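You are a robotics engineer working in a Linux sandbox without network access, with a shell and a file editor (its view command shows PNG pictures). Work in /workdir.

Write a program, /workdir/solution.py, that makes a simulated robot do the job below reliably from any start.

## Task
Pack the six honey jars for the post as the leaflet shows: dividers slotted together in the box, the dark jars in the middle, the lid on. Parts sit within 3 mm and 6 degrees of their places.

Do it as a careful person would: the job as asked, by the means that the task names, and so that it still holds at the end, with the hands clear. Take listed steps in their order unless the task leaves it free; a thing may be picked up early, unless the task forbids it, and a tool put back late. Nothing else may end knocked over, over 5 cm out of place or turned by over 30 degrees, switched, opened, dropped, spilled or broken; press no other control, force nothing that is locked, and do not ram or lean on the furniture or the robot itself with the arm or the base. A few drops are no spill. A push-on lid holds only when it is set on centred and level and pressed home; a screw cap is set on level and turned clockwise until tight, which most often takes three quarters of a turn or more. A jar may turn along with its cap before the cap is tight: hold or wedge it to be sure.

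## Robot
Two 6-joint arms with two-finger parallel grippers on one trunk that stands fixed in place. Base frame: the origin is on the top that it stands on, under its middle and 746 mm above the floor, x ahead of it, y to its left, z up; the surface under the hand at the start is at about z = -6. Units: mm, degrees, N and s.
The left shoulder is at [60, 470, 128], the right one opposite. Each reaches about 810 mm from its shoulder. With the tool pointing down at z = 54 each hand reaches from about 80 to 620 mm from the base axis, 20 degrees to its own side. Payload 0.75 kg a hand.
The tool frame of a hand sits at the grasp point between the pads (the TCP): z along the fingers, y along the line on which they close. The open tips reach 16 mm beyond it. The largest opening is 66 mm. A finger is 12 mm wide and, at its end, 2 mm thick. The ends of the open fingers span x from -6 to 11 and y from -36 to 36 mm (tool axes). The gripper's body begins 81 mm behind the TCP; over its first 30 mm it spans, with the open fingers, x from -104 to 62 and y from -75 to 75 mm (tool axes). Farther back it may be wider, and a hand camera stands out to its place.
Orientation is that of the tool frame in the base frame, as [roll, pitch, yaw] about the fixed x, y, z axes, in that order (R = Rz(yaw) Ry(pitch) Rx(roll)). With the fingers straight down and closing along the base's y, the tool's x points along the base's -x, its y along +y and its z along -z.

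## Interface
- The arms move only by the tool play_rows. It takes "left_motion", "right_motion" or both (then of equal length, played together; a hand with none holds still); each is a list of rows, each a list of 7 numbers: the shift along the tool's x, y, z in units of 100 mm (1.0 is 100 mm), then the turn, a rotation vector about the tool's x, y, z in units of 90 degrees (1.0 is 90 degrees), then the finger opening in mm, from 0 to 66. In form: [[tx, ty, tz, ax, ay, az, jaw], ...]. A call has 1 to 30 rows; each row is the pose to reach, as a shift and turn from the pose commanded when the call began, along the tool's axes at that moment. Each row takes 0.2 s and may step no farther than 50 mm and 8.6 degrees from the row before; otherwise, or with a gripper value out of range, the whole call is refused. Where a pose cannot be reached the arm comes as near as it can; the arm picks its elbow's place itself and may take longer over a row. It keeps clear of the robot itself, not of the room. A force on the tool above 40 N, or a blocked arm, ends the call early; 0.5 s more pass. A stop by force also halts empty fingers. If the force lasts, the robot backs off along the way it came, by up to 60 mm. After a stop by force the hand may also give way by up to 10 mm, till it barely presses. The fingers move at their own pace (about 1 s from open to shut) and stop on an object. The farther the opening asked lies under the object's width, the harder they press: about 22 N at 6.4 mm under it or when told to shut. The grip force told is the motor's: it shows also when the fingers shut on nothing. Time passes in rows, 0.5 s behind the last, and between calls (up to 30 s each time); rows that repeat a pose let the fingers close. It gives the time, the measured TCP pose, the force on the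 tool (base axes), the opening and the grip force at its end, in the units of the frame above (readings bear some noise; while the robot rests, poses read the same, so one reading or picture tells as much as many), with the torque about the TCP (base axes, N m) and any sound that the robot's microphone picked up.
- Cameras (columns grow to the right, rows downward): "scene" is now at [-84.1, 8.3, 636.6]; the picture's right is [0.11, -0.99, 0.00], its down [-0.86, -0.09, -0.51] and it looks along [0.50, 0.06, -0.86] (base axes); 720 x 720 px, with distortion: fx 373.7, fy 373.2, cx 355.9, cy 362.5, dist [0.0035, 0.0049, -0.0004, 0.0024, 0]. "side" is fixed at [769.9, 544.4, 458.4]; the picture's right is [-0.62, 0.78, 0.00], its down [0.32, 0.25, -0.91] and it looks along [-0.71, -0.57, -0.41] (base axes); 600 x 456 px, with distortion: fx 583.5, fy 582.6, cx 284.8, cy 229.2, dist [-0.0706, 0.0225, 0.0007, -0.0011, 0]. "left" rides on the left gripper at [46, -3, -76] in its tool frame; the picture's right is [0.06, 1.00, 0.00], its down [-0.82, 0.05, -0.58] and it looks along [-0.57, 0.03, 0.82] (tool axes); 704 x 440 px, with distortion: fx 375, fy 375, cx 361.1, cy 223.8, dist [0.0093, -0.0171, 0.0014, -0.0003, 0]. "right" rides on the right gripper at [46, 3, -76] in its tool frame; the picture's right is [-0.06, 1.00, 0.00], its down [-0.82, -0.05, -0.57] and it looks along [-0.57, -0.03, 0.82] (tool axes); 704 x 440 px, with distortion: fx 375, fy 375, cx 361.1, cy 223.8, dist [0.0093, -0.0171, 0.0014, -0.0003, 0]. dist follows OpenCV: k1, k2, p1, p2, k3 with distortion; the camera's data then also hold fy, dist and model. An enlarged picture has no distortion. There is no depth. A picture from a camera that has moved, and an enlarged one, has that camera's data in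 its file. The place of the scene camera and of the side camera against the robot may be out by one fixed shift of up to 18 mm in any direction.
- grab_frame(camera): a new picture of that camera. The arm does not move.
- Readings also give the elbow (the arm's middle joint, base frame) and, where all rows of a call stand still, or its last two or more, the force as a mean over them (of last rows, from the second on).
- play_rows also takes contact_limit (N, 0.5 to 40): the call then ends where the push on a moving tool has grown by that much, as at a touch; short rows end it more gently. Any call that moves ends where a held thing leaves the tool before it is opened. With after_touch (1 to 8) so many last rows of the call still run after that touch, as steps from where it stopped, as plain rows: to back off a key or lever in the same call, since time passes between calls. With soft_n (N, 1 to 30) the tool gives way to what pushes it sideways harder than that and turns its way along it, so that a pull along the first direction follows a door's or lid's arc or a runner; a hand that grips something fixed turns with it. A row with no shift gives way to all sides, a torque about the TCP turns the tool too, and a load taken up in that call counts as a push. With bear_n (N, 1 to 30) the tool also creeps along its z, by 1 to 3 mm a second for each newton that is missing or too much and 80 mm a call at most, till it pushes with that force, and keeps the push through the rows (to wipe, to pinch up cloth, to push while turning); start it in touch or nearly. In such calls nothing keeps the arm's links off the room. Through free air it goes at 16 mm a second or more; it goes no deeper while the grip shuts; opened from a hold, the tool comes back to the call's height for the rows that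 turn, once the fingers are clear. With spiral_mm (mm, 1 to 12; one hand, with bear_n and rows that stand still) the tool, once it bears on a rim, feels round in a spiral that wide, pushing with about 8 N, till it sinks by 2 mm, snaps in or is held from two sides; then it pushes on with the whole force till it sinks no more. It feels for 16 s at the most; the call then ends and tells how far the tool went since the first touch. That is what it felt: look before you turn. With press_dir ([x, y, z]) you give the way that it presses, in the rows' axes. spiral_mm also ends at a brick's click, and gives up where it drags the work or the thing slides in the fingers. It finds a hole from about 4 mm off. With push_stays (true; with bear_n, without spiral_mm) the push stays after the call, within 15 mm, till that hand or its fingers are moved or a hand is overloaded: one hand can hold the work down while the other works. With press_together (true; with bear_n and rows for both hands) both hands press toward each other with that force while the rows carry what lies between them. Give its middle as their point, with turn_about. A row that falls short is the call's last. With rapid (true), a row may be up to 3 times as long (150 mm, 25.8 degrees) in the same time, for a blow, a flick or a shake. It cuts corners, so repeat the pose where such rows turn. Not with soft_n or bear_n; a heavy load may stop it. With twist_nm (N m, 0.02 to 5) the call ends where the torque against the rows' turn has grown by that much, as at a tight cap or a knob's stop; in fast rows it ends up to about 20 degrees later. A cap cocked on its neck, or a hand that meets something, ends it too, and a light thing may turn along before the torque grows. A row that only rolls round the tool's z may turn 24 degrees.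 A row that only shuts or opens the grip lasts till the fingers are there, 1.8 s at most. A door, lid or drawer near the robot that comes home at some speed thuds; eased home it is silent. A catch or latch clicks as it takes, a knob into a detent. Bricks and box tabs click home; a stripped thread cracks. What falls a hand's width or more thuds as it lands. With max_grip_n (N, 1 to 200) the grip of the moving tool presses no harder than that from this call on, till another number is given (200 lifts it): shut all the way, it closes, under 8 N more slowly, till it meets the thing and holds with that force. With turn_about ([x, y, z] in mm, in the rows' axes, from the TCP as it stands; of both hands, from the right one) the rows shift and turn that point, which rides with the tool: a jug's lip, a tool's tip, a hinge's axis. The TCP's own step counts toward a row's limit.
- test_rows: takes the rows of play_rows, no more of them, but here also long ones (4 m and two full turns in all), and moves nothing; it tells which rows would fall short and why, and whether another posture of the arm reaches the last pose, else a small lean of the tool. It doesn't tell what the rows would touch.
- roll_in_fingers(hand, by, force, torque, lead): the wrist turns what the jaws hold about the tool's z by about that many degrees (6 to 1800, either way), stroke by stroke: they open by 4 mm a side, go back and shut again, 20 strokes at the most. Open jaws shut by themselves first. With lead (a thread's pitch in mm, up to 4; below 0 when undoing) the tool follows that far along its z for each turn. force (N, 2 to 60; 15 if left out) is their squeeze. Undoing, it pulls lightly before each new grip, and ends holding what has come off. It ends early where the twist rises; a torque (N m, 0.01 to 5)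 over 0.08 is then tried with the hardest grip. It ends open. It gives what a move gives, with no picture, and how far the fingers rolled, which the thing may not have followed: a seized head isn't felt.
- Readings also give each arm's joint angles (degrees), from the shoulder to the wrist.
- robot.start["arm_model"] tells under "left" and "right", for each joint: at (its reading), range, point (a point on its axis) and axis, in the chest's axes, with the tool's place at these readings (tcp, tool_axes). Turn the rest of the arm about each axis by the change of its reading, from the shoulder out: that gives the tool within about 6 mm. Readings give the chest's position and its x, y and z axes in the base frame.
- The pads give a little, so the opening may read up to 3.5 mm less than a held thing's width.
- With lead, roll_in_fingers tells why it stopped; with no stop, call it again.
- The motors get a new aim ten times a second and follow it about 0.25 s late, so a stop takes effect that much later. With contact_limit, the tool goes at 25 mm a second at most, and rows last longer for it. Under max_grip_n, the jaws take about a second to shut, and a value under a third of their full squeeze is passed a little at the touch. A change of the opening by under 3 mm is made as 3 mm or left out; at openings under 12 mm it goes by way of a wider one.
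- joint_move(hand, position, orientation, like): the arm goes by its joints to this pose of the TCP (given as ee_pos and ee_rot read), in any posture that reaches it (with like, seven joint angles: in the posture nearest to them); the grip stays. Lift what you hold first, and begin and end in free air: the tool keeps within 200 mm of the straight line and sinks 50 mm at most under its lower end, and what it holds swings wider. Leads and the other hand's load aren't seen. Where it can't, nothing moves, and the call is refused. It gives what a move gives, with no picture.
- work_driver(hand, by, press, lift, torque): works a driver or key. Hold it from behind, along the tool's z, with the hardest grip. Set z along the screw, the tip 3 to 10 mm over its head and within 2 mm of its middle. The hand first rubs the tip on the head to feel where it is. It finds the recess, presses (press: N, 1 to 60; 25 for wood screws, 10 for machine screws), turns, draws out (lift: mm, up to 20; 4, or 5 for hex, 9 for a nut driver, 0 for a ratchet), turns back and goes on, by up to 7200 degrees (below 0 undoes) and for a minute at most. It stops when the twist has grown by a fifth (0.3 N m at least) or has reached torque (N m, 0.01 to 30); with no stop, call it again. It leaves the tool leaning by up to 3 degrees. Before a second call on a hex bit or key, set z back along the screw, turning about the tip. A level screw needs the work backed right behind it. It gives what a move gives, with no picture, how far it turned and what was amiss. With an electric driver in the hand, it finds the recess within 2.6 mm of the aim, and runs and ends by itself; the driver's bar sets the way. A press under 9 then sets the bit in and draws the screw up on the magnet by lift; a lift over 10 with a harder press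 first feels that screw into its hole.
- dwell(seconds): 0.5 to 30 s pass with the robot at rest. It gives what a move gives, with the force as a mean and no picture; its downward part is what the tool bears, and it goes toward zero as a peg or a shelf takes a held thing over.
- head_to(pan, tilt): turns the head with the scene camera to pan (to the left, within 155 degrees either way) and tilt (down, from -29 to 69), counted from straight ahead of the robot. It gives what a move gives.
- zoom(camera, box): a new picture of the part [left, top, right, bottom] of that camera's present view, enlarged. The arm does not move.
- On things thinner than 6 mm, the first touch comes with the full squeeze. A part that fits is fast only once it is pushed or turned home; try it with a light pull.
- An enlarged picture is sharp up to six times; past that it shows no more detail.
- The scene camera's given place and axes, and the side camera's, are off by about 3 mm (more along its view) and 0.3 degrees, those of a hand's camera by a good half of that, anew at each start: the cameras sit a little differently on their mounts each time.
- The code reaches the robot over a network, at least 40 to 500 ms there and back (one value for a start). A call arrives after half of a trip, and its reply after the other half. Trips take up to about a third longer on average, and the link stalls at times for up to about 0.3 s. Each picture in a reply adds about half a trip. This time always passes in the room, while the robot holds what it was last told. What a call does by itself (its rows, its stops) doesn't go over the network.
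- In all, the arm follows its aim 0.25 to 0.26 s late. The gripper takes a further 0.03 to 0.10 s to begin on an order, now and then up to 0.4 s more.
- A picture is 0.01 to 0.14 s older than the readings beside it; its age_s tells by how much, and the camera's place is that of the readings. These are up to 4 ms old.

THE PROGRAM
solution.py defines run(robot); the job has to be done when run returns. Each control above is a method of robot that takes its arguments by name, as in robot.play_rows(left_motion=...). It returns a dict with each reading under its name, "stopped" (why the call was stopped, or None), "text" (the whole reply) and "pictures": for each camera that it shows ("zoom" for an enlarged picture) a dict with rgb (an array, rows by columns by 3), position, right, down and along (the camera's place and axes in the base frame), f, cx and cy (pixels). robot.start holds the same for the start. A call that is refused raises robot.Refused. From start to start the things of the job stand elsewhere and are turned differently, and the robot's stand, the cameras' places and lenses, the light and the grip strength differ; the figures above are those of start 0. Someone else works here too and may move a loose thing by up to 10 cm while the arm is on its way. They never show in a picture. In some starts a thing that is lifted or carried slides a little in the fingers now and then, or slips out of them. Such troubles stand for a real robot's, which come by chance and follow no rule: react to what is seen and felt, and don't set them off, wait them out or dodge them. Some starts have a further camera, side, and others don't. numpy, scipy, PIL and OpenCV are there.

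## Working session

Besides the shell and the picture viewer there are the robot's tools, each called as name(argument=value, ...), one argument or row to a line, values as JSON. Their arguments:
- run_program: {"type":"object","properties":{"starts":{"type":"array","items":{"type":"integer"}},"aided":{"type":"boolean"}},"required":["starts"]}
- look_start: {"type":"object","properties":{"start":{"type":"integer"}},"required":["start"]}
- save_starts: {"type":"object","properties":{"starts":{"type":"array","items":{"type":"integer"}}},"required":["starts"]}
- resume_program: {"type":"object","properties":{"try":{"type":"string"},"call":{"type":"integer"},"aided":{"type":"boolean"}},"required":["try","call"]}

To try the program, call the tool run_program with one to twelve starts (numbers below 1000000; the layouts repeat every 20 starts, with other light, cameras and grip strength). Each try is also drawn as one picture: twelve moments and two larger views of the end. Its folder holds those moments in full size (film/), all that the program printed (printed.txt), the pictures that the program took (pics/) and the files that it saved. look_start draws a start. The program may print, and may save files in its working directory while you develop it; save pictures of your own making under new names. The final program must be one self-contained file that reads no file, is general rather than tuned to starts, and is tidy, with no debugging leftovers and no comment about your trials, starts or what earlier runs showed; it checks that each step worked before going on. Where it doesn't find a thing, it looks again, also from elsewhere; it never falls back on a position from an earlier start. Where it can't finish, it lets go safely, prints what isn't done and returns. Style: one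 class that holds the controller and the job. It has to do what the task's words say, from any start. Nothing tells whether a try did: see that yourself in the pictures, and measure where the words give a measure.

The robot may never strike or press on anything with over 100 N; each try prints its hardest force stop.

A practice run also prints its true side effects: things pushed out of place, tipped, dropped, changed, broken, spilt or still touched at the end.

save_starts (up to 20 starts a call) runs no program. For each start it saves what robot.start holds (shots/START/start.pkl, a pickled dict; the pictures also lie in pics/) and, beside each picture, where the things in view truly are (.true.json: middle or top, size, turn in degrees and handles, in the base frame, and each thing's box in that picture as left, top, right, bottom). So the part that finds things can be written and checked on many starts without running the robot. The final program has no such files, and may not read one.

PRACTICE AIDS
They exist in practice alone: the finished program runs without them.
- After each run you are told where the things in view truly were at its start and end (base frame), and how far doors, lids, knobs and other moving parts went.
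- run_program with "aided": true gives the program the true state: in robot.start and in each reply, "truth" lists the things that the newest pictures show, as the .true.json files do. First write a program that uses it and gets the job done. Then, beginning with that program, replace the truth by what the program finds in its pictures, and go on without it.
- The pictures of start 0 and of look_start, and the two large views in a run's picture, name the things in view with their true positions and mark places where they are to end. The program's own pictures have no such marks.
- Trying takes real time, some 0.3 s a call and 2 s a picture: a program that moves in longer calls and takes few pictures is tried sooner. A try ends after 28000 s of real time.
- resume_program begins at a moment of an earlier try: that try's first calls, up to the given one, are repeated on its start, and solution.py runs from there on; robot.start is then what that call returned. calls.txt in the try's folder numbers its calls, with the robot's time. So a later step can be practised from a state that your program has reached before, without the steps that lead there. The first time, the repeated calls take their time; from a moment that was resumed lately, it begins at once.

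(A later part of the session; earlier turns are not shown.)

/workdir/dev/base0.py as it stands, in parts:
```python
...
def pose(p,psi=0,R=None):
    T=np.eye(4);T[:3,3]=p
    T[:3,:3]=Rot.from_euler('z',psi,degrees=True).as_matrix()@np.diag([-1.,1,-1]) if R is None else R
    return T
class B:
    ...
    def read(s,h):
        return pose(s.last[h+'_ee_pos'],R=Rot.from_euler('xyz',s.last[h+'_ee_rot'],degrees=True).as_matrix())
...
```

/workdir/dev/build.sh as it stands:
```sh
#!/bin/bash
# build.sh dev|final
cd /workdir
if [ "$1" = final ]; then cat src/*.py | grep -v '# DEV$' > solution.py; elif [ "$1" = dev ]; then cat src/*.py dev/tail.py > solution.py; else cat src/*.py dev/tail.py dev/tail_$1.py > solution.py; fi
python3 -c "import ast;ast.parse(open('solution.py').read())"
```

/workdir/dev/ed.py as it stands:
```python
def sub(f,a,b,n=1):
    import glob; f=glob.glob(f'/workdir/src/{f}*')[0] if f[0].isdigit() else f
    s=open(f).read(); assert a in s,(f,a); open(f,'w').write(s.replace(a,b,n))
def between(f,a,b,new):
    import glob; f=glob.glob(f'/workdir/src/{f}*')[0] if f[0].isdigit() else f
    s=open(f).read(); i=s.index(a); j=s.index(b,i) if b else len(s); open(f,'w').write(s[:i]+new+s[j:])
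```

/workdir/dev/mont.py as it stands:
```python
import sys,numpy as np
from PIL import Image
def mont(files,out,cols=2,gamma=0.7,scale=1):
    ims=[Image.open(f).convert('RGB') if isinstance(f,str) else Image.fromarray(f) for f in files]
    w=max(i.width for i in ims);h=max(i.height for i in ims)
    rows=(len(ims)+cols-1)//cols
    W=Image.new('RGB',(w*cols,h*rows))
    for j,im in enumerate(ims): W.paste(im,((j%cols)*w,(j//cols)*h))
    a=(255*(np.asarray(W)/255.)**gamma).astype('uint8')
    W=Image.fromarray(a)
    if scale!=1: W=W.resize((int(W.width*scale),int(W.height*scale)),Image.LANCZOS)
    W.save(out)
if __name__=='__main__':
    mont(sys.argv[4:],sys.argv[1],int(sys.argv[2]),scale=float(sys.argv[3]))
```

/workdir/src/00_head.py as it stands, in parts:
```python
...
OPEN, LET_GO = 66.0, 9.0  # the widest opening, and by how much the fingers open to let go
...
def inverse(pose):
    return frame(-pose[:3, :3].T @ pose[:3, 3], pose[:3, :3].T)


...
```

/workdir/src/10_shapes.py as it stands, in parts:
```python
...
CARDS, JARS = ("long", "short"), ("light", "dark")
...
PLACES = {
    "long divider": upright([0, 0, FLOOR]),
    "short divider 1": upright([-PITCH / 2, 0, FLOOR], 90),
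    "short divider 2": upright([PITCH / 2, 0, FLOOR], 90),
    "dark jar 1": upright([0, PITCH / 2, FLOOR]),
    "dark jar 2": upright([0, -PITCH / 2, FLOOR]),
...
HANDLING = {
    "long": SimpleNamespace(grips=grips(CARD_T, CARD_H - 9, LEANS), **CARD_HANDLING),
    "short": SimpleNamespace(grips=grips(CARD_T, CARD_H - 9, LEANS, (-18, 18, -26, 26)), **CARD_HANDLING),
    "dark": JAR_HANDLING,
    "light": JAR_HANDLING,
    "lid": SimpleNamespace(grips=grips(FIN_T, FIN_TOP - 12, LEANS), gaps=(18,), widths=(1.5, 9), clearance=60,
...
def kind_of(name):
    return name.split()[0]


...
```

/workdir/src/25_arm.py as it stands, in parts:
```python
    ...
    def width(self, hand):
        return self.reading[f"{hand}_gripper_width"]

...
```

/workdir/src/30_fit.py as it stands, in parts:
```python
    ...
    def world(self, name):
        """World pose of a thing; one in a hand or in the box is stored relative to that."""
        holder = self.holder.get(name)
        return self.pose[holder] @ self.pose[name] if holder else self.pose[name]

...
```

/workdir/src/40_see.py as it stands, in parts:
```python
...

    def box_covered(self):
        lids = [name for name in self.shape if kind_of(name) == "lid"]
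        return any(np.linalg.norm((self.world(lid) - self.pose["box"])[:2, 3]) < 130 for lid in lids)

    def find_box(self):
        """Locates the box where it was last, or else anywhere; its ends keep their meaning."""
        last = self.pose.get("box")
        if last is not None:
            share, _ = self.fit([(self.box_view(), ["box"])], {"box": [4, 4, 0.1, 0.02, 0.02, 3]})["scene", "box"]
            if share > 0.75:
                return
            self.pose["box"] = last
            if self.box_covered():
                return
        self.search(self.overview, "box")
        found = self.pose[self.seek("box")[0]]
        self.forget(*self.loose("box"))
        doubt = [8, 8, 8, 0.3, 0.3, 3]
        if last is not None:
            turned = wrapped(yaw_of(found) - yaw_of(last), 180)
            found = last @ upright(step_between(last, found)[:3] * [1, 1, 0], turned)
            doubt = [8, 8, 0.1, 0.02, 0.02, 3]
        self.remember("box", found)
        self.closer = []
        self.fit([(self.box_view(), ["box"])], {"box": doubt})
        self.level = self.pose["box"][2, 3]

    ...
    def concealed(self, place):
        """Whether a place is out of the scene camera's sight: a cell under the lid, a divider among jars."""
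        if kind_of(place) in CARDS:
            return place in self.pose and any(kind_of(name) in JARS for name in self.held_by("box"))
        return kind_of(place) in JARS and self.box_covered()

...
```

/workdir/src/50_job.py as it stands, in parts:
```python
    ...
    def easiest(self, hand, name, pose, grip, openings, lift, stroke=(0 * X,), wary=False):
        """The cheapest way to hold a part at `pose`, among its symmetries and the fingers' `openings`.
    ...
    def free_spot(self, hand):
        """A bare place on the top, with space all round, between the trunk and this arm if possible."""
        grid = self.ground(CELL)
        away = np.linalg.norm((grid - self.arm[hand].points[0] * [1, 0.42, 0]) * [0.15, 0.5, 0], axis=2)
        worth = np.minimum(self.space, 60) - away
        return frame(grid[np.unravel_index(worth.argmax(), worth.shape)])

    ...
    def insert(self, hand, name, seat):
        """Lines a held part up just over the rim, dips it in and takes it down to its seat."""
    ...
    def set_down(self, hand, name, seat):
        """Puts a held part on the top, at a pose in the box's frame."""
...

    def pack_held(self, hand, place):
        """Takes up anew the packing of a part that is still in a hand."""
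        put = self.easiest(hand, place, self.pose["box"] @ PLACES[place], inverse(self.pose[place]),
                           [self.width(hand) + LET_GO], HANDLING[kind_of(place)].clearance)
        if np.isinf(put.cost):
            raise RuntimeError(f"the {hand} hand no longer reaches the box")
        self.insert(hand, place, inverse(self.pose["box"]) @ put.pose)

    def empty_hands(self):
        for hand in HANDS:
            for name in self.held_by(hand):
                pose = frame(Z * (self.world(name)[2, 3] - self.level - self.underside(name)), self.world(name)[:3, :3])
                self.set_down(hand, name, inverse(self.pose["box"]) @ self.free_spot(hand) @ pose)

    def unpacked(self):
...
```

View /workdir/runs/031_start78/film.png

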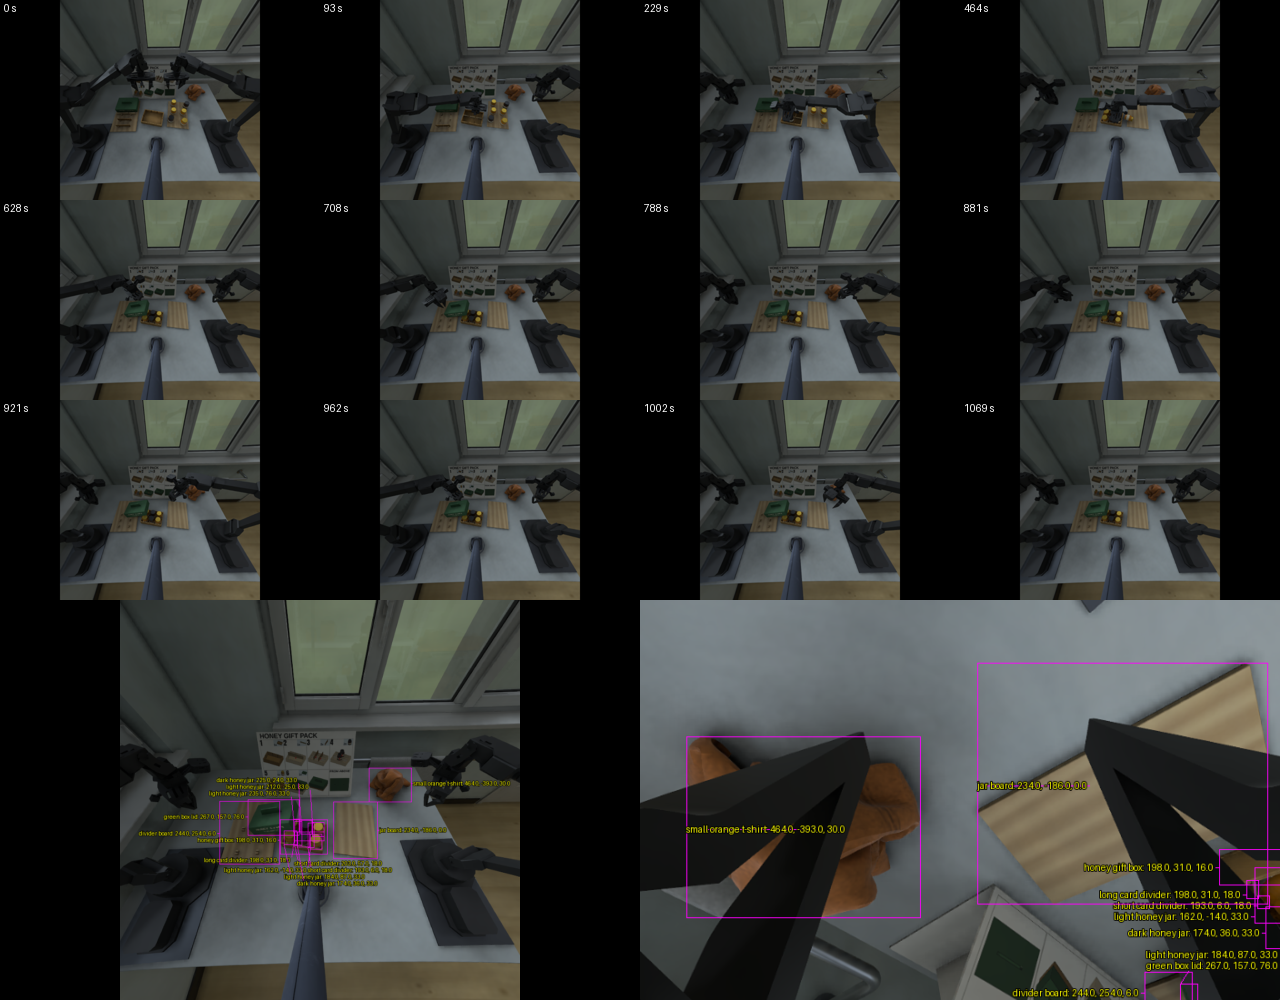

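```bash
cd /workdir; python3 - <<'E'
exec(open('dev/ed.py').read())
sub('40','''    def box_covered(self):
        lids = [name for name in self.shape if kind_of(name) == "lid"]
        return any(np.linalg.norm((self.world(lid) - self.pose["box"])[:2, 3]) < 130 for lid in lids)
''','''    def under_lid(self, *poses):
        """Whether the lid may lie over any of these poses."""
        lids = [self.world(name) for name in self.shape if kind_of(name) == "lid"]
        return any(np.linalg.norm((lid - pose)[:2, 3]) < 130 for lid in lids for pose in poses)
''')
sub('40','''            if self.box_covered():''','''            if self.under_lid(last):''')
sub('40','''in JARS and self.box_covered()''','''in JARS and self.under_lid(self.pose["box"], self.pose["box"] @ PLACES[place])''')
between('50','    def pack_held(','    def empty_hands','''    def pack_held(self, hand, place):
        """Goes on with a part that is still in a hand. A jar that is held awkwardly is stood on the top first."""
        packed, aside = (self.easiest(hand, place, goal, inverse(self.pose[place]), [self.width(hand) + LET_GO],
                                      HANDLING[kind_of(place)].clearance)
                         for goal in (self.pose["box"] @ PLACES[place], self.free_spot(hand)))
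        self.log("held", packed.cost, aside.cost)  # DEV
        if kind_of(place) in JARS and aside.cost + 40 < packed.cost:
            self.set_down(hand, place, inverse(self.pose["box"]) @ aside.pose)
        elif np.isfinite(packed.cost):
            self.insert(hand, place, inverse(self.pose["box"]) @ packed.pose)
        else:
            raise RuntimeError(f"the {hand} hand no longer reaches the box")

''')
E
grep -n box_covered src/*; sed -n 1029,1141p runs/031_start75/log.txt | grep -v "truth\|joints\|candidate" | cut -c1-260 | sed -E 's/[ls]:(lodi|shdi|daja|lija[123])[0-9]?=[0-9./]+ //g' | tail -32; dev/build.sh drop
```

```text
[461 547] settle [ 0.38 -0.33 -4.85 -0.73 -0.03 -0.42]
[462 548] settle [ 0.41 -0.18 -4.75 -0.71 -0.01 -0.42]
[463 549] settle [ 0.32 -0.38 -4.75 -0.72 -0.01 -0.37]
[464 550] settle [ 0.38 -0.3 -4.76 -0.64 -0.05 -0.33]
[465 552] settle [ 0.43 -0.2 -4.76 -0.67 -0.14 -0.36]
[466 552] settle [ 0.56 -0.26 -4.76 -0.72 -0.23 -0.39]
[466 552] miss [-0.44 -1.66 8.75 -0.21 0.18 0.39] [-4.9, 9.6, 8.4]
[469 554] fit#352 l:bo=0.75/43 l:lija4=0.91/59 s:bo=0.91/136 s:lija4=0.88/57 s:lija1=0.8
[469 554] miss [-0.92 -1.32 8.38 0.68 1.02 0.91] [-2.8, 8.9, 12.0]
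[472 556] fit#353 l:bo=0.75/43 l:lija4=0.92/59 s:bo=0.89/133 s:lija4=0.84/57 s:lija1=0.8
[472 556] settle [ 0.24 -0.22 -5.09 -0.3 -0.22 0.01]
[473 558] settle [ 0.61 -0.23 -4.79 -0.31 -0.34 0.07]
[474 558] settle [ 0.65 -0.12 -4.78 -0.32 -0.34 0.06]
[475 560] settle [ 0.8 -0.17 -4.79 -0.31 -0.38 0.08]
[476 561] settle [ 0.8 -0.17 -4.79 -0.31 -0.38 0.08]
[477 562] settle [ 0.9 -0.09 -4.79 -0.32 -0.43 0.07]
[478 563] settle [ 0.91 -0.01 -4.79 -0.23 -0.43 0.12]
[478 563] miss [-0.78 -1.92 8.78 -0.7 0.38 -0.12] [4.9, -5.8, 11.2]
[481 564] fit#354 l:bo=0.77/44 l:lija4=0.91/60 s:bo=0.93/138 s:lija4=0.88/58 s:daja2=0.
[481 564] miss [-1. -1.34 8.31 0.58 0.85 0.76] [-2.7, 11.0, 19.1]
[484 566] fit#355 l:bo=0.75/42 l:lija4=0.95/61 s:bo=0.91/136 s:lija4=0.84/57 s:lija1=0.8
[484 566] settle [-0.02 -0.22 -5.01 -0.4 0.09 -0.06]
[485 568] settle [ 0.31 0.04 -4.91 -0.25 0.04 0.01]
[486 569] settle [ 0.52 -0.02 -4.82 -0.45 -0.15 -0.18]
[487 570] settle [ 0.52 -0.02 -4.82 -0.45 -0.15 -0.18]
[488 571] settle [ 0.52 -0.02 -4.82 -0.45 -0.15 -0.18]
[489 572] settle [ 0.51 -0.01 -4.82 -0.46 -0.14 -0.16]
[490 573] settle [ 0.51 -0.01 -4.82 -0.46 -0.14 -0.16]
[490 573] miss [-0.38 -1.92 8.8 -0.47 0.09 0.17] [-1.3, 2.0, 11.0]
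[493 574] fit#356 l:bo=0.73/41 l:lija4=0.94/63 s:bo=0.92/136 s:lija4=0.89/59 s:daja2=0.
[493 574] miss [-1.07 -1.1 8.09 0.99 1.04 1.07] [-3.3, 11.8, 21.0]
PRINT Setback: the light jar 4 does not go down to its seat
```

run_program(
  starts=[75,78,61,64,71,73],
  aided=true,
)

```text
start 75: the program ran to its end; ended at 660 s after 715 calls; force stops 0; side effects: none; picture: runs/032_start75/film.png
truly, at the start (base frame, mm): honey gift box middle [133.0, -39.0, 18.0], turned 85.0 degrees; long card divider middle [146.0, 184.0, 24.0], turned -84.0 degrees; short card divider middle [47.0, 174.0, 24.0], turned -84.0 degrees; short card divider middle [97.0, 179.0, 24.0], turned -84.0 degrees; green box lid middle [234.0, 193.0, 44.0], turned -84.0 degrees; light honey jar middle [179.0, -190.0, 39.0], turned 93.0 degrees; light honey jar middle [100.0, -276.0, 39.0], turned 93.0 degrees; light honey jar middle [261.0, -187.0, 39.0], turned 93.0 degrees; light honey jar middle [182.0, -272.0, 39.0], turned 93.0 degrees; dark honey jar middle [97.0, -194.0, 39.0], turned 93.0 degrees; dark honey jar middle [271.0, -308.0, 39.0], turned 34.0 degrees; jar board middle [180.0, -231.0, 2.0], turned -87.0 degrees; small orange t-shirt middle [432.0, -435.0, 29.0], its own corners (two of the hem, then the upper outer ends) [[510.0, -426.0, -1.0], [439.0, -438.0, -1.0], [378.0, -339.0, -1.0], [490.0, -509.0, -1.0]], the middle of its top edge [347.0, -416.0, 3.0], 20% lying open; honey pack leaflet middle [441.0, -28.0, 130.0], turned -86.0 degrees; divider board middle [151.0, 184.0, 8.0], turned -84.0 degrees
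truly, at the end (base frame, mm): honey gift box middle [148.0, -41.0, 18.0], turned 87.0 degrees; long card divider middle [148.0, -41.0, 20.0], turned -93.0 degrees; short card divider middle [150.0, -15.0, 20.0], turned -3.0 degrees; short card divider middle [147.0, -68.0, 20.0], turned -3.0 degrees; green box lid middle [234.0, 193.0, 44.0], turned -84.0 degrees; light honey jar middle [179.0, -190.0, 39.0], turned 93.0 degrees; light honey jar middle [100.0, -276.0, 39.0], turned 93.0 degrees; light honey jar middle [265.0, -190.0, 39.0], turned 91.0 degrees; light honey jar middle [182.0, -272.0, 39.0], turned 93.0 degrees; dark honey jar middle [123.0, -39.0, 35.0], turned 30.0 degrees; dark honey jar middle [225.0, -102.0, 20.0], turned -3.0 degrees; small orange t-shirt middle [432.0, -435.0, 29.0], its own corners (two of the hem, then the upper outer ends) [[510.0, -426.0, -1.0], [439.0, -438.0, -1.0], [378.0, -339.0, -1.0], [490.0, -509.0, -1.0]], the middle of its top edge [347.0, -416.0, 3.0], 20% lying open; jar board middle [180.0, -231.0, 2.0], turned -87.0 degrees; divider board middle [152.0, 184.0, 8.0], turned -84.0 degrees; honey pack leaflet middle [441.0, -28.0, 130.0], turned -86.0 degrees
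Setback: TEST dark jar 1 0.2
Setback: TEST dark jar 2 0.4
Setback: the right hand does not hold the dark jar 2
Setback: the right hand does not hold the dark jar 2
Setback: the right hand does not hold the dark jar 2
Setback: the right hand does not hold the dark jar 2
Setback: the right hand does not hold the dark jar 2
Setback: the right hand does not hold the dark jar 2
Not done: dark jar 2, light jar 1, light jar 2, light jar 3, light jar 4, lid on top
real 896 cpu 235

start 78: the program ran to its end; ended at 659 s after 500 calls; force stops 0; side effects: none; picture: runs/032_start78/film.png
truly, at the start (base frame, mm): honey gift box middle [197.0, 27.0, 16.0], turned 77.0 degrees; long card divider middle [239.0, 254.0, 22.0], turned -91.0 degrees; short card divider middle [139.0, 257.0, 22.0], turned -91.0 degrees; short card divider middle [189.0, 256.0, 22.0], turned -91.0 degrees; green box lid middle [327.0, 252.0, 42.0], turned -91.0 degrees; light honey jar middle [240.0, -145.0, 37.0], turned 81.0 degrees; light honey jar middle [146.0, -213.0, 37.0], turned 81.0 degrees; light honey jar middle [321.0, -158.0, 37.0], turned 81.0 degrees; light honey jar middle [227.0, -226.0, 37.0], turned 81.0 degrees; dark honey jar middle [173.0, -117.0, 37.0], turned -145.0 degrees; dark honey jar middle [300.0, -268.0, 37.0], turned 68.0 degrees; jar board middle [234.0, -186.0, 0.0], turned -99.0 degrees; honey pack leaflet middle [503.0, 13.0, 129.0], turned -91.0 degrees; divider board middle [244.0, 254.0, 6.0], turned -91.0 degrees; small orange t-shirt middle [464.0, -393.0, 30.0], its own corners (two of the hem, then the upper outer ends) [[472.0, -350.0, -3.0], [490.0, -400.0, -2.0], [471.0, -509.0, -3.0], [407.0, -352.0, -3.0]], the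 middle of its top edge [463.0, -423.0, 52.0], 18% lying open
truly, at the end (base frame, mm): honey gift box middle [197.0, 28.0, 16.0], turned 77.0 degrees; long card divider middle [197.0, 28.0, 18.0], turned -103.0 degrees; short card divider middle [202.0, 54.0, 18.0], turned -13.0 degrees; short card divider middle [191.0, 3.0, 18.0], turned -13.0 degrees; green box lid middle [198.0, 28.0, 58.0], turned -103.0 degrees; light honey jar middle [160.0, -17.0, 33.0], turned 100.0 degrees; light honey jar middle [234.0, 73.0, 33.0], turned 69.0 degrees; light honey jar middle [182.0, 84.0, 33.0], turned 113.0 degrees; light honey jar middle [211.0, -28.0, 33.0], turned -66.0 degrees; dark honey jar middle [172.0, 34.0, 33.0], turned -143.0 degrees; dark honey jar middle [223.0, 22.0, 33.0], turned 136.0 degrees; divider board middle [244.0, 254.0, 6.0], turned -91.0 degrees; small orange t-shirt middle [464.0, -393.0, 30.0], its own corners (two of the hem, then the upper outer ends) [[472.0, -350.0, -3.0], [490.0, -400.0, -2.0], [471.0, -509.0, -3.0], [407.0, -352.0, -3.0]], the middle of its top edge [463.0, -423.0, 52.0], 18% lying open; jar board middle [234.0, -186.0, 0.0], turned -99.0 degrees
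Setback: TEST dark jar 1 0.0
Setback: TEST light jar 2 0.5
Setback: TEST lid on top 0.4
The jars are packed and the lid is on.
real 791 cpu 68

start 61: the program ran to its end; ended at 560 s after 486 calls; force stops 0; side effects: none; picture: runs/032_start61/film.png
truly, at the start (base frame, mm): honey gift box middle [264.0, -32.0, 13.0], turned 144.0 degrees; long card divider middle [270.0, 198.0, 19.0], turned -91.0 degrees; short card divider middle [170.0, 199.0, 19.0], turned -91.0 degrees; short card divider middle [220.0, 199.0, 19.0], turned -91.0 degrees; green box lid middle [358.0, 197.0, 40.0], turned -91.0 degrees; light honey jar middle [272.0, -209.0, 34.0], turned 96.0 degrees; light honey jar middle [212.0, -305.0, 34.0], turned -149.0 degrees; light honey jar middle [353.0, -201.0, 34.0], turned 96.0 degrees; light honey jar middle [280.0, -291.0, 34.0], turned 96.0 degrees; dark honey jar middle [194.0, -193.0, 34.0], turned 130.0 degrees; dark honey jar middle [372.0, -308.0, 34.0], turned -93.0 degrees; divider board middle [275.0, 198.0, 3.0], turned -91.0 degrees; honey pack leaflet middle [549.0, -6.0, 126.0], turned -93.0 degrees; jar board middle [276.0, -250.0, -3.0], turned -84.0 degrees; small orange t-shirt middle [499.0, -470.0, 25.0], its own corners (two of the hem, then the upper outer ends) [[578.0, -468.0, -6.0], [506.0, -474.0, -6.0], [454.0, -370.0, -6.0], [551.0, -549.0, -6.0]], the middle of its top edge [416.0, -444.0, -2.0], 20% lying open
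truly, at the end (base frame, mm): honey gift box middle [264.0, -30.0, 13.0], turned 144.0 degrees; long card divider middle [264.0, -29.0, 15.0], turned -36.0 degrees; short card divider middle [243.0, -14.0, 17.0], turned -126.0 degrees; short card divider middle [285.0, -44.0, 15.0], turned -126.0 degrees; green box lid middle [264.0, -31.0, 55.0], turned -36.0 degrees; light honey jar middle [323.0, -39.0, 30.0], turned 120.0 degrees; light honey jar middle [238.0, 22.0, 30.0], turned -95.0 degrees; light honey jar middle [291.0, -82.0, 30.0], turned 56.0 degrees; light honey jar middle [208.0, -20.0, 30.0], turned 151.0 degrees; dark honey jar middle [246.0, -51.0, 30.0], turned 137.0 degrees; dark honey jar middle [280.0, -10.0, 30.0], turned -54.0 degrees; jar board middle [276.0, -250.0, -3.0], turned -84.0 degrees; divider board middle [274.0, 199.0, 3.0], turned -91.0 degrees; small orange t-shirt middle [499.0, -470.0, 25.0], its own corners (two of the hem, then the upper outer ends) [[578.0, -468.0, -6.0], [506.0, -474.0, -6.0], [454.0, -370.0, -6.0], [551.0, -549.0, -6.0]], the middle of its top edge [416.0, -444.0, -2.0], 20% lying open; right window handle middle [149.0, 662.0, 530.0], turned to 0.0 degrees (shut 0.0, open 90.0)
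truly, parts that move: right window handle turns from 0 (shut) to 90 (open) degrees: 0 at the start, 0 to 0 on the way, 0 at the end
Setback: TEST dark jar 1 -0.0
Setback: TEST light jar 2 0.5
Setback: the light jar is no longer where it was seen
The jars are packed and the lid is on.
real 697 cpu 69

start 64: the program ran to its end; ended at 1033 s after 1254 calls; force stops 0; side effects: none; picture: runs/032_start64/film.png
truly, at the start (base frame, mm): honey gift box middle [233.0, 52.0, 19.0], turned -96.0 degrees; long card divider middle [283.0, 256.0, 25.0], turned -94.0 degrees; short card divider middle [183.0, 263.0, 25.0], turned -94.0 degrees; short card divider middle [233.0, 259.0, 25.0], turned -94.0 degrees; green box lid middle [371.0, 250.0, 46.0], turned -94.0 degrees; light honey jar middle [276.0, -124.0, 40.0], turned 95.0 degrees; light honey jar middle [201.0, -213.0, 40.0], turned 95.0 degrees; light honey jar middle [358.0, -117.0, 40.0], turned 95.0 degrees; light honey jar middle [283.0, -206.0, 40.0], turned 95.0 degrees; dark honey jar middle [194.0, -131.0, 40.0], turned 95.0 degrees; dark honey jar middle [358.0, -228.0, 40.0], turned -94.0 degrees; jar board middle [279.0, -165.0, 3.0], turned -85.0 degrees; honey pack leaflet middle [542.0, 47.0, 132.0], turned -93.0 degrees; divider board middle [288.0, 256.0, 9.0], turned -94.0 degrees; small orange t-shirt middle [499.0, -399.0, 34.0], its own corners (two of the hem, then the upper outer ends) [[490.0, -443.0, 1.0], [473.0, -392.0, 1.0], [496.0, -283.0, 0.0], [555.0, -442.0, 0.0]], the middle of its top edge [501.0, -370.0, 55.0], 18% lying open
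truly, at the end (base frame, mm): honey gift box middle [235.0, 34.0, 19.0], turned -101.0 degrees; long card divider middle [234.0, 33.0, 21.0], turned -101.0 degrees; short card divider middle [240.0, 59.0, 21.0], turned -11.0 degrees; short card divider middle [229.0, 8.0, 21.0], turned -11.0 degrees; green box lid middle [234.0, 33.0, 62.0], turned -101.0 degrees; light honey jar middle [250.0, -22.0, 36.0], turned -67.0 degrees; light honey jar middle [269.0, 79.0, 36.0], turned -170.0 degrees; light honey jar middle [199.0, -11.0, 36.0], turned 113.0 degrees; light honey jar middle [221.0, 90.0, 36.0], turned 148.0 degrees; dark honey jar middle [259.0, 28.0, 36.0], turned 68.0 degrees; dark honey jar middle [209.0, 38.0, 36.0], turned -58.0 degrees; divider board middle [288.0, 256.0, 9.0], turned -94.0 degrees; jar board middle [280.0, -181.0, 3.0], turned -83.0 degrees; small orange t-shirt middle [499.0, -399.0, 34.0], its own corners (two of the hem, then the upper outer ends) [[490.0, -443.0, 1.0], [473.0, -392.0, 1.0], [496.0, -283.0, 0.0], [555.0, -442.0, 0.0]], the middle of its top edge [501.0, -370.0, 55.0], 18% lying open
Setback: TEST light jar 1 -0.1
Setback: TEST light jar 2 -0.0
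Setback: TEST light jar 4 0.2
Setback: the right hand does not hold the light jar 4
Setback: the right hand does not hold the light jar 4
Setback: the right hand does not hold the light jar 4
Setback: the right hand does not hold the light jar 4
Setback: the right hand does not hold the light jar 4
The jars are packed and the lid is on.
real 1213 cpu 122

start 71: the program ran to its end; ended at 715 s after 527 calls; force stops 0; side effects: none; picture: runs/032_start71/film.png
truly, at the start (base frame, mm): honey gift box middle [254.0, 59.0, 15.0], turned -88.0 degrees; long card divider middle [251.0, 287.0, 21.0], turned -77.0 degrees; short card divider middle [154.0, 265.0, 21.0], turned -77.0 degrees; short card divider middle [203.0, 276.0, 21.0], turned -77.0 degrees; green box lid middle [335.0, 322.0, 42.0], turned -81.0 degrees; light honey jar middle [293.0, -121.0, 36.0], turned 107.0 degrees; light honey jar middle [238.0, -223.0, 36.0], turned 107.0 degrees; light honey jar middle [371.0, -97.0, 36.0], turned 107.0 degrees; light honey jar middle [317.0, -199.0, 36.0], turned 107.0 degrees; dark honey jar middle [214.0, -145.0, 36.0], turned 107.0 degrees; dark honey jar middle [398.0, -195.0, 36.0], turned -50.0 degrees; jar board middle [305.0, -160.0, -1.0], turned -73.0 degrees; honey pack leaflet middle [550.0, 71.0, 128.0], turned -87.0 degrees; divider board middle [256.0, 289.0, 5.0], turned -77.0 degrees; small orange t-shirt middle [543.0, -337.0, 30.0], its own corners (two of the hem, then the upper outer ends) [[548.0, -293.0, -3.0], [570.0, -342.0, -3.0], [559.0, -452.0, -4.0], [483.0, -301.0, -4.0]], the middle of its top edge [544.0, -367.0, 52.0], 18% lying open
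truly, at the end (base frame, mm): honey gift box middle [249.0, 81.0, 15.0], turned -87.0 degrees; long card divider middle [249.0, 81.0, 17.0], turned -87.0 degrees; short card divider middle [247.0, 108.0, 17.0], turned 3.0 degrees; short card divider middle [250.0, 55.0, 17.0], turned 3.0 degrees; green box lid middle [249.0, 80.0, 58.0], turned -87.0 degrees; light honey jar middle [273.0, 133.0, 32.0], turned 171.0 degrees; light honey jar middle [225.0, 27.0, 32.0], turned 110.0 degrees; light honey jar middle [220.0, 133.0, 32.0], turned 170.0 degrees; light honey jar middle [277.0, 32.0, 32.0], turned 70.0 degrees; dark honey jar middle [222.0, 78.0, 32.0], turned 124.0 degrees; dark honey jar middle [275.0, 81.0, 32.0], turned -11.0 degrees; divider board middle [256.0, 289.0, 5.0], turned -77.0 degrees; jar board middle [305.0, -163.0, -1.0], turned -73.0 degrees; small orange t-shirt middle [543.0, -337.0, 30.0], its own corners (two of the hem, then the upper outer ends) [[548.0, -293.0, -3.0], [570.0, -342.0, -3.0], [559.0, -452.0, -4.0], [483.0, -301.0, -4.0]], the middle of its top edge [544.0, -367.0, 52.0], 18% lying open
Setback: TEST dark jar 1 0.5
Setback: stopped in row 4 (right hand): the held thing left the tool; the commanded pose is now the measured one
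Setback: TEST light jar 4 0.7
The jars are packed and the lid is on.
real 843 cpu 87

start 73: the program ran to its end; ended at 730 s after 586 calls; force stops 0; side effects: none; picture: runs/032_start73/film.png
truly, at the start (base frame, mm): honey gift box middle [216.0, -11.0, 15.0], turned -128.0 degrees; long card divider middle [252.0, 281.0, 21.0], turned -82.0 degrees; short card divider middle [153.0, 267.0, 21.0], turned -82.0 degrees; short card divider middle [202.0, 274.0, 21.0], turned -82.0 degrees; green box lid middle [339.0, 293.0, 42.0], turned -82.0 degrees; light honey jar middle [262.0, -184.0, 36.0], turned 84.0 degrees; light honey jar middle [172.0, -258.0, 36.0], turned 84.0 degrees; light honey jar middle [343.0, -193.0, 36.0], turned 84.0 degrees; light honey jar middle [254.0, -266.0, 36.0], turned 84.0 degrees; dark honey jar middle [180.0, -176.0, 36.0], turned 84.0 degrees; dark honey jar middle [335.0, -274.0, 36.0], turned 84.0 degrees; honey pack leaflet middle [525.0, 19.0, 128.0], turned -94.0 degrees; jar board middle [258.0, -225.0, -1.0], turned -96.0 degrees; small orange t-shirt middle [468.0, -411.0, 30.0], its own corners (two of the hem, then the upper outer ends) [[458.0, -454.0, -3.0], [441.0, -403.0, -3.0], [466.0, -295.0, -4.0], [523.0, -455.0, -4.0]], the middle of its top edge [470.0, -382.0, 52.0], 18% lying open; divider board middle [257.0, 282.0, 5.0], turned -82.0 degrees
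truly, at the end (base frame, mm): honey gift box middle [216.0, -8.0, 15.0], turned -127.0 degrees; long card divider middle [216.0, -7.0, 17.0], turned -127.0 degrees; short card divider middle [231.0, 13.0, 17.0], turned -37.0 degrees; short card divider middle [200.0, -29.0, 17.0], turned -37.0 degrees; green box lid middle [215.0, -8.0, 58.0], turned -127.0 degrees; light honey jar middle [164.0, -33.0, 32.0], turned -168.0 degrees; light honey jar middle [266.0, 19.0, 32.0], turned 108.0 degrees; light honey jar middle [206.0, -64.0, 32.0], turned -149.0 degrees; light honey jar middle [227.0, 49.0, 32.0], turned 105.0 degrees; dark honey jar middle [236.0, -24.0, 32.0], turned 107.0 degrees; dark honey jar middle [194.0, 7.0, 32.0], turned 124.0 degrees; divider board middle [257.0, 282.0, 5.0], turned -82.0 degrees; jar board middle [258.0, -226.0, -1.0], turned -96.0 degrees; small orange t-shirt middle [468.0, -411.0, 30.0], its own corners (two of the hem, then the upper outer ends) [[458.0, -454.0, -3.0], [441.0, -403.0, -3.0], [466.0, -295.0, -4.0], [523.0, -455.0, -4.0]], the middle of its top edge [470.0, -382.0, 52.0], 18% lying open
Setback: TEST light jar 1 0.2
Setback: TEST light jar 2 0.5
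Setback: TEST light jar 3 0.8
Setback: the left hand falls short
The jars are packed and the lid is on.
real 860 cpu 83
```

```bash
cd /workdir; for s in 75 64; do grep -B9 "does not hold" runs/032_start$s/log.txt | grep -v "truth\|joints\| test " | cut -c1-230 | head -14; grep "plan\|PRINT" runs/032_start$s/log.txt | tail -16 | cut -c1-200; done; grep "truth ('dark" runs/032_start75/log.txt | tail -8
```

```text
[277 293] plan dark jar 2 137.81 30.07 2.74 right set down 66.00 90.00 [-8. 0. 31.5] [ 68.83 16.58 107.52 1.14 54.44 -16.13] [106.62 0.2 131.29 1.11 46.91 -75.86]
[279 307] fit#436 r:bo=0.91/114 r:shdi2=1.00/20 r:shdi1=0.83/10 r:lodi=0.22/7 r:lilo0=1.00/32 r:dalo0=0.93/71 right[-0.6 0.4 -0.9 0.3 0.2 0. ] dark loose 0[-1. -0.4 -0.8 0.1 1.4 0. ]
[280 310] settle [ 1.35 -0.18 -0.4 -0.1 -0.07 -0.09]
[281 310] fit#437 r:bo=0.88/98 r:shdi2=1.00/18 r:shdi1=0.78/7 r:lodi=0.24/6 r:lilo0=0.80/4 r:dalo0=0.89/66 right[ 0. -0.5 -0.3 0.3 0.1 0.1] dark loose 0[-0.6 0.1 -0.2 0. 0.3 0. ]
[282 312] settle [ 0.68 -0.24 -0.57 -0.17 0.25 -0.11]
PRINT Setback: the right hand does not hold the dark jar 2
--
[379 400] fit#930 r:bo=0.90/113 r:shdi2=1.00/20 r:shdi1=0.83/10 r:lodi=0.29/10 r:lilo0=0.96/24 r:dalo0=0.91/69 right[-0.4 0.3 -0.6 0.4 0.1 0.1] dark loose 0[-1.1 0.8 -0.4 0.2 1.2 -0. ]
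[380 402] settle [ 1.19 -0.77 0.01 0.15 0.21 0. ]
[381 402] fit#931 r:bo=0.86/99 r:shdi2=1.00/20 r:shdi1=0.78/7 r:lodi=0.21/6 r:lilo0=0.83/5 r:dalo0=0.91/67 right[ 0.1 -0.2 -0.2 0.1 0.1 0. ] dark loose 0[ 0.3 0.1 0.1 -0. -0.2 -0. ]
[382 404] settle [-0.93 1.08 -0.76 -0.07 -0. 0.12]
[383 405] settle [-0.13 -0.28 0.12 0.32 0.26 -0.26]
PRINT Setback: the right hand does not hold the dark jar 2
--
[144 177] plan dark jar 1 7.51 0.13 7.38 right insert 58.40 0.00 [ 1.5 0. 68. ] [ 83.09 -6.92 128.28 0.97 57.52 5.91] [83.58 20.48 92.99 1.11 65.31 71.56]
[182 222] plan dark jar 2 0.35 0.03 0.32 right insert 58.40 0.00 [ 1.5 0. 68. ] [ 47.52 -7.13 129.06 1.19 56.56 0.07] [ 77.2 21.05 91.72 0.95 65.77 -24.87]
PRINT Setback: TEST dark jar 2 0.4
[277 293] plan dark jar 2 137.81 30.07 2.74 right set down 66.00 90.00 [-8. 0. 31.5] [ 68.83 16.58 107.52 1.14 54.44 -16.13] [106.62 0.2 131.29 1.11 46.91 -75.86]
PRINT Setback: the right hand does not hold the dark jar 2
[377 384] plan dark jar 2 142.42 34.67 2.75 right set down 66.00 90.00 [-8. 0. 31.5] [ 67.98 16.92 107.03 1.73 55.02 -18.64] [106.64 0.13 131.39 1.22 46.77 -75.91]
PRINT Setback: the right hand does not hold the dark jar 2
[450 420] plan dark jar 2 120.12 12.36 2.76 right set down 66.00 90.00 [-8. 0. 31.5] [ 67.8 16.87 107.03 1.7 54.8 -19.04] [106.62 0.11 131.39 1.29 46.75 -75.97]
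PRINT Setback: the right hand does not hold the dark jar 2
[540 516] plan dark jar 2 137.99 30.23 2.76 right set down 66.00 90.00 [-8. 0. 31.5] [ 67.23 17.25 106.61 1.76 54.87 -20.05] [106.61 0.11 131.39 1.34 46.72 -76.02]
PRINT Setback: the right hand does not hold the dark jar 2
[616 551] plan dark jar 2 119.73 11.97 2.77 right set down 66.00 90.00 [-8. 0. 31.5] [ 66.76 17.39 106.37 1.75 54.86 -21.47] [106.61 0.12 131.37 1.38 46.71 -76.04]
PRINT Setback: the right hand does not hold the dark jar 2
[704 608] plan dark jar 2 144.53 36.76 2.77 right set down 66.00 90.00 [-8. 0. 31.5] [ 65.85 17.72 105.97 1.85 54.85 -23.42] [106.62 0.14 131.35 1.4 46.71 -76.04]
PRINT Setback: the right hand does not hold the dark jar 2
PRINT Not done: dark jar 2, light jar 1, light jar 2, light jar 3, light jar 4, lid on top
[517 524] plan light jar 4 158.63 48.97 4.66 right set down 66.00 115.00 [ 6.62 0. 25.26] [57.57 32.54 85.21 21.03 75.12 56.53] [ 72.17 6.24 128.37 24.93 59.73 49.14]
[519 569] fit#298 r:bo=0.88/30 r:shdi1=0.63/19 r:lodi=0.97/29 r:lija3=0.53/9 r:daja2=0.92/24 r:lilo0=0.96/55 right[ 0.5 0.6 -0.5 0. -0.2 0.2] light loose 0[ 0.3 0.2 -0.6 0.1 -0.2 0. ]
[520 571] settle [-0.5 -0.29 0.92 -0.04 0.02 0.25]
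[521 571] fit#299 r:bo=0.85/28 r:shdi1=0.52/15 r:lodi=0.92/24 r:lija3=0.36/8 r:daja2=0.33/2 r:lilo0=0.95/55 right[-0.1 0. 0.1 0.1 -0.1 0. ] light loose 0[-0.3 -0. 0.1 0. 0.2 0. ]
[522 574] settle [-0.17 0.16 1.29 0.12 0.22 -0.09]
PRINT Setback: the right hand does not hold the light jar 4
--
[651 638] settle [ 0.02 -1.72 1.98 0.61 0.04 0.02]
[652 639] settle [ 0.02 -1.72 1.98 0.61 0.04 0.02]
[653 640] settle [ 0.03 -1.37 1.84 0.49 0.09 -0.11]
[654 642] settle [ 0.1 -1.47 1.81 0.5 0.11 -0.15]
[655 643] settle [ 0.07 -1.57 1.78 0.43 0.09 -0.14]
PRINT Setback: the right hand does not hold the light jar 4
--
[371 496] plan light jar 4 0.42 0.13 0.29 right insert 58.40 0.00 [ 1.5 0. 68. ] [58.22 16.91 98.16 -3.38 67.01 -6.97] [67.96 35.75 67.22 -3.59 79.36 24.04]
PRINT Setback: TEST light jar 4 0.2
[517 524] plan light jar 4 158.63 48.97 4.66 right set down 66.00 115.00 [ 6.62 0. 25.26] [57.57 32.54 85.21 21.03 75.12 56.53] [ 72.17 6.24 128.37 24.93 59.73 49.14]
PRINT Setback: the right hand does not hold the light jar 4
[644 589] plan light jar 4 146.68 37.89 3.79 right set down 66.00 90.00 [ 8. 0. 28.5] [ 66.24 18.78 105.82 2.04 43.34 68.05] [ 88.94 0.82 130.4 -3.22 51.18 83.61]
PRINT Setback: the right hand does not hold the light jar 4
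[777 658] plan light jar 4 148.22 39.42 3.80 right set down 66.00 90.00 [ 8. 0. 28.5] [ 66.21 18.32 106.54 1.94 43.03 68.22] [ 88.96 0.78 130.44 -3.23 51.16 83.69]
PRINT Setback: the right hand does not hold the light jar 4
[906 728] plan light jar 4 147.77 38.98 3.80 right set down 66.00 90.00 [ 8. 0. 28.5] [ 66.17 17.64 107.69 1.98 42.56 68.51] [ 88.95 0.77 130.46 -3.22 51.14 83.67]
PRINT Setback: the right hand does not hold the light jar 4
[1031 796] plan light jar 4 146.40 37.59 3.80 right set down 66.00 90.00 [ 8. 0. 28.5] [ 66.11 16.96 108.56 1.82 42.33 68.63] [ 88.97 0.76 130.48 -3.24 51.12 83.73]
PRINT Setback: the right hand does not hold the light jar 4
[1164 863] plan light jar 4 135.29 65.05 20.23 right set down 47.40 55.00 [-5.69 0. 65.82] [ 89.86 17.8 121.49 -73.23 44.85 -19.47] [123.96 9.03 132.84 -57.84 74.9 137.52]
[1186 940] plan light jar 4 0.42 0.08 0.34 right insert 58.40 0.00 [ 1.5 0. 68. ] [ 90.23 -3.52 126.19 -3.43 59.73 -5.2 ] [67.45 31.36 74.87 -3.57 76.01 28.59]
[1222 989] plan lid on top 0.93 0.58 0.35 left insert 24.00 0.00 [ 1.5 0. 73. ] [ 35.73 11.53 104.17 -2.35 66.56 -55.07] [ 68.39 25.98 78.61 -2.57 77.77 -29.31]
PRINT The jars are packed and the lid is on.
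[548] truth ('dark honey jar', 216.0, -101.0, 20.0, -4.0, 90)
[552] truth ('dark honey jar', 116.0, -37.0, 35.0, 28.0, 0)
[552] truth ('dark honey jar', 217.0, -101.0, 20.0, -4.0, 90)
[627] truth ('dark honey jar', 119.0, -38.0, 35.0, 29.0, 0)
[627] truth ('dark honey jar', 220.0, -102.0, 21.0, -3.0, 90)
[631] truth ('dark honey jar', 222.0, -102.0, 21.0, -3.0, 90)
[711] truth ('dark honey jar', 123.0, -39.0, 35.0, 30.0, 0)
[711] truth ('dark honey jar', 225.0, -102.0, 20.0, -3.0, 90)
```

```bash
cd /workdir; grep "^\[28[2-9]\|^\[290" runs/032_start75/log.txt | grep -v "truth\|candi\|fit" | cut -c1-200; sed -n 281,290p runs/032_start75/calls.txt; ls runs/032_start75/pics | grep "^28[0-9].*png"; ls runs/032_start64/pics | grep "^\(52[0-9]\|64[0-9]\).*png"; python3 dev/mont.py pics/m2.png 2 1 runs/032_start75/pics/281_right.png runs/032_start64/pics/648_right.png
```

```text
[282 312] joints [-1. 1. 1. 1. -1. -1.] [-0.13 -0.01 -0.1 0.17 0.37 -0.34] [ 0.01 -0.01 0.03 0.05 0.02 0.01] 106.71
[282 312] settle [ 0.68 -0.24 -0.57 -0.17 0.25 -0.11]
[286 324] joints [-1. -1. -1. 1. 1. -1.] [ 0.04 -0.02 -0.11 -0.01 -0.05 0.15] [-0.02 -0.01 -0. 0.09 0.11 -0.08] 96.92
[287 326] joints [-1. -1. -1. 1. 1. -1.] [ 0.04 0.16 -0.03 -0.17 0.03 0.34] [-0.01 -0.02 -0.03 0.09 0.1 -0.04] 122.84
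281 309.6 s grab_frame
282 311.9 s play_rows
283 318.2 s play_rows
284 319.1 s joint_move
285 321.7 s play_rows
286 323.7 s play_rows
287 326.4 s play_rows
288 327.2 s joint_move
289 327.3 s grab_frame
290 328.2 s zoomTraceback (most recent call last):
  File "/workdir/dev/mont.py", line 14, in <module>
    mont(sys.argv[4:],sys.argv[1],int(sys.argv[2]),scale=float(sys.argv[3]))
    ~~~~^^^^^^^^^^^^^^^^^^^^^^^^^^^^^^^^^^^^^^^^^^^^^^^^^^^^^^^^^^^^^^^^^^^^
  File "/workdir/dev/mont.py", line 4, in mont
    ims=[Image.open(f).convert('RGB') if isinstance(f,str) else Image.fromarray(f) for f in files]
         ~~~~~~~~~~^^^
    fp = builtins.open(filename, "rb")
FileNotFoundError: [Errno 2] No such file or directory: 'runs/032_start75/pics/281_right.png'
```

```bash
cd /workdir; ls runs/032_start75/pics | grep "right.*png" | tail -5; ls runs/032_start64/pics | grep "right.*png" | sort -n | tail -16 | tr '\n' ' '; ls runs/032_start75/pics | wc -l; sed -n 147,153p runs/032_start75/calls.txt; grep "^\[1[45][0-9]" runs/032_start75/log.txt | grep "joints" | cut -c1-60 | head
```

```text
584_right.png
659_right.png
661_right.png
748_right.png
750_right.png
689_right.png 822_right.png 824_right.png 952_right.png 954_right.png 1077_right.png 1079_right.png 1212_right.png 1214_right.png 1234_right.png 1236_right.png 1242_right.png 1246_right.png 1250_right.png 1253_right.png 1259_right.png 352
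147 186.1 s play_rows
148 186.2 s grab_frame
149 188.5 s play_rows
150 190.5 s play_rows
151 192.3 s play_rows
152 196.6 s play_rows
153 196.7 s grab_frame
[145 184] joints [ 1. 1. -1. -1. -1. 1.] [-0.07 -0.16 -0.05 
[147 186] joints [-1. 1. 1. 1. -1. -1.] [-0.33 -0.03 0.05 0.
[149 188] joints [-1. 1. 1. 1. -1. -1.] [ 0.13 0.11 0.04 -0.
[151 192] joints [ 0. -1. -1. 0. 1. 1.] [-0.01 -0.1 -0.29 0.
[152 197] joints [ 1. 1. 1. -1. -1. 1.] [-0.01 -0.01 -0.4 0.
[155 199] joints [ 1. 1. 1. -1. -1. 1.] [-0.09 -0.24 0.26 -0
[158 201] joints [-1. 1. 0. 0. 0. 1.] [ 0.05 0.02 -0.03 -0.0
[159 202] joints [0. 0. 0. 0. 0. 1.] [ 0.04 -0. 0.01 -0.1 -0
```

```bash
cd /workdir; python3 dev/mont.py pics/m2.png 2 1 runs/032_start75/pics/584_right.png runs/032_start64/pics/824_right.png; sed -n 153,156p runs/032_start75/calls.txt; sed -n 325,329p runs/028_start261/calls.txt;  sed -n 664,667p runs/028_start261/calls.txt; head -c 1500 runs/032_start75/pics/584_right.json
```

```text
153 196.7 s grab_frame
154 196.9 s zoom
155 199.3 s play_rows
156 199.4 s grab_frame
325 452.0 s grab_frame
326 452.4 s zoom
327 455.4 s play_rows
328 455.6 s grab_frame
329 456.0 s zoom
664 626.8 s play_rows
665 628.9 s play_rows
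666 630.9 s play_rows
667 635.3 s play_rows
{"position": [207.7, -147.4, 130.6], "right": [-0.9921, 0.1238, 0.0214], "down": [0.1132, 0.8059, 0.5811], "along": [0.0547, 0.5789, -0.8135], "f": 375.0, "cx": 361.1, "cy": 223.8, "fy": 375.0, "dist": [0.0093, -0.0171, 0.0014, -0.0003, 0], "model": "radial", "age_s": 0.063}
```

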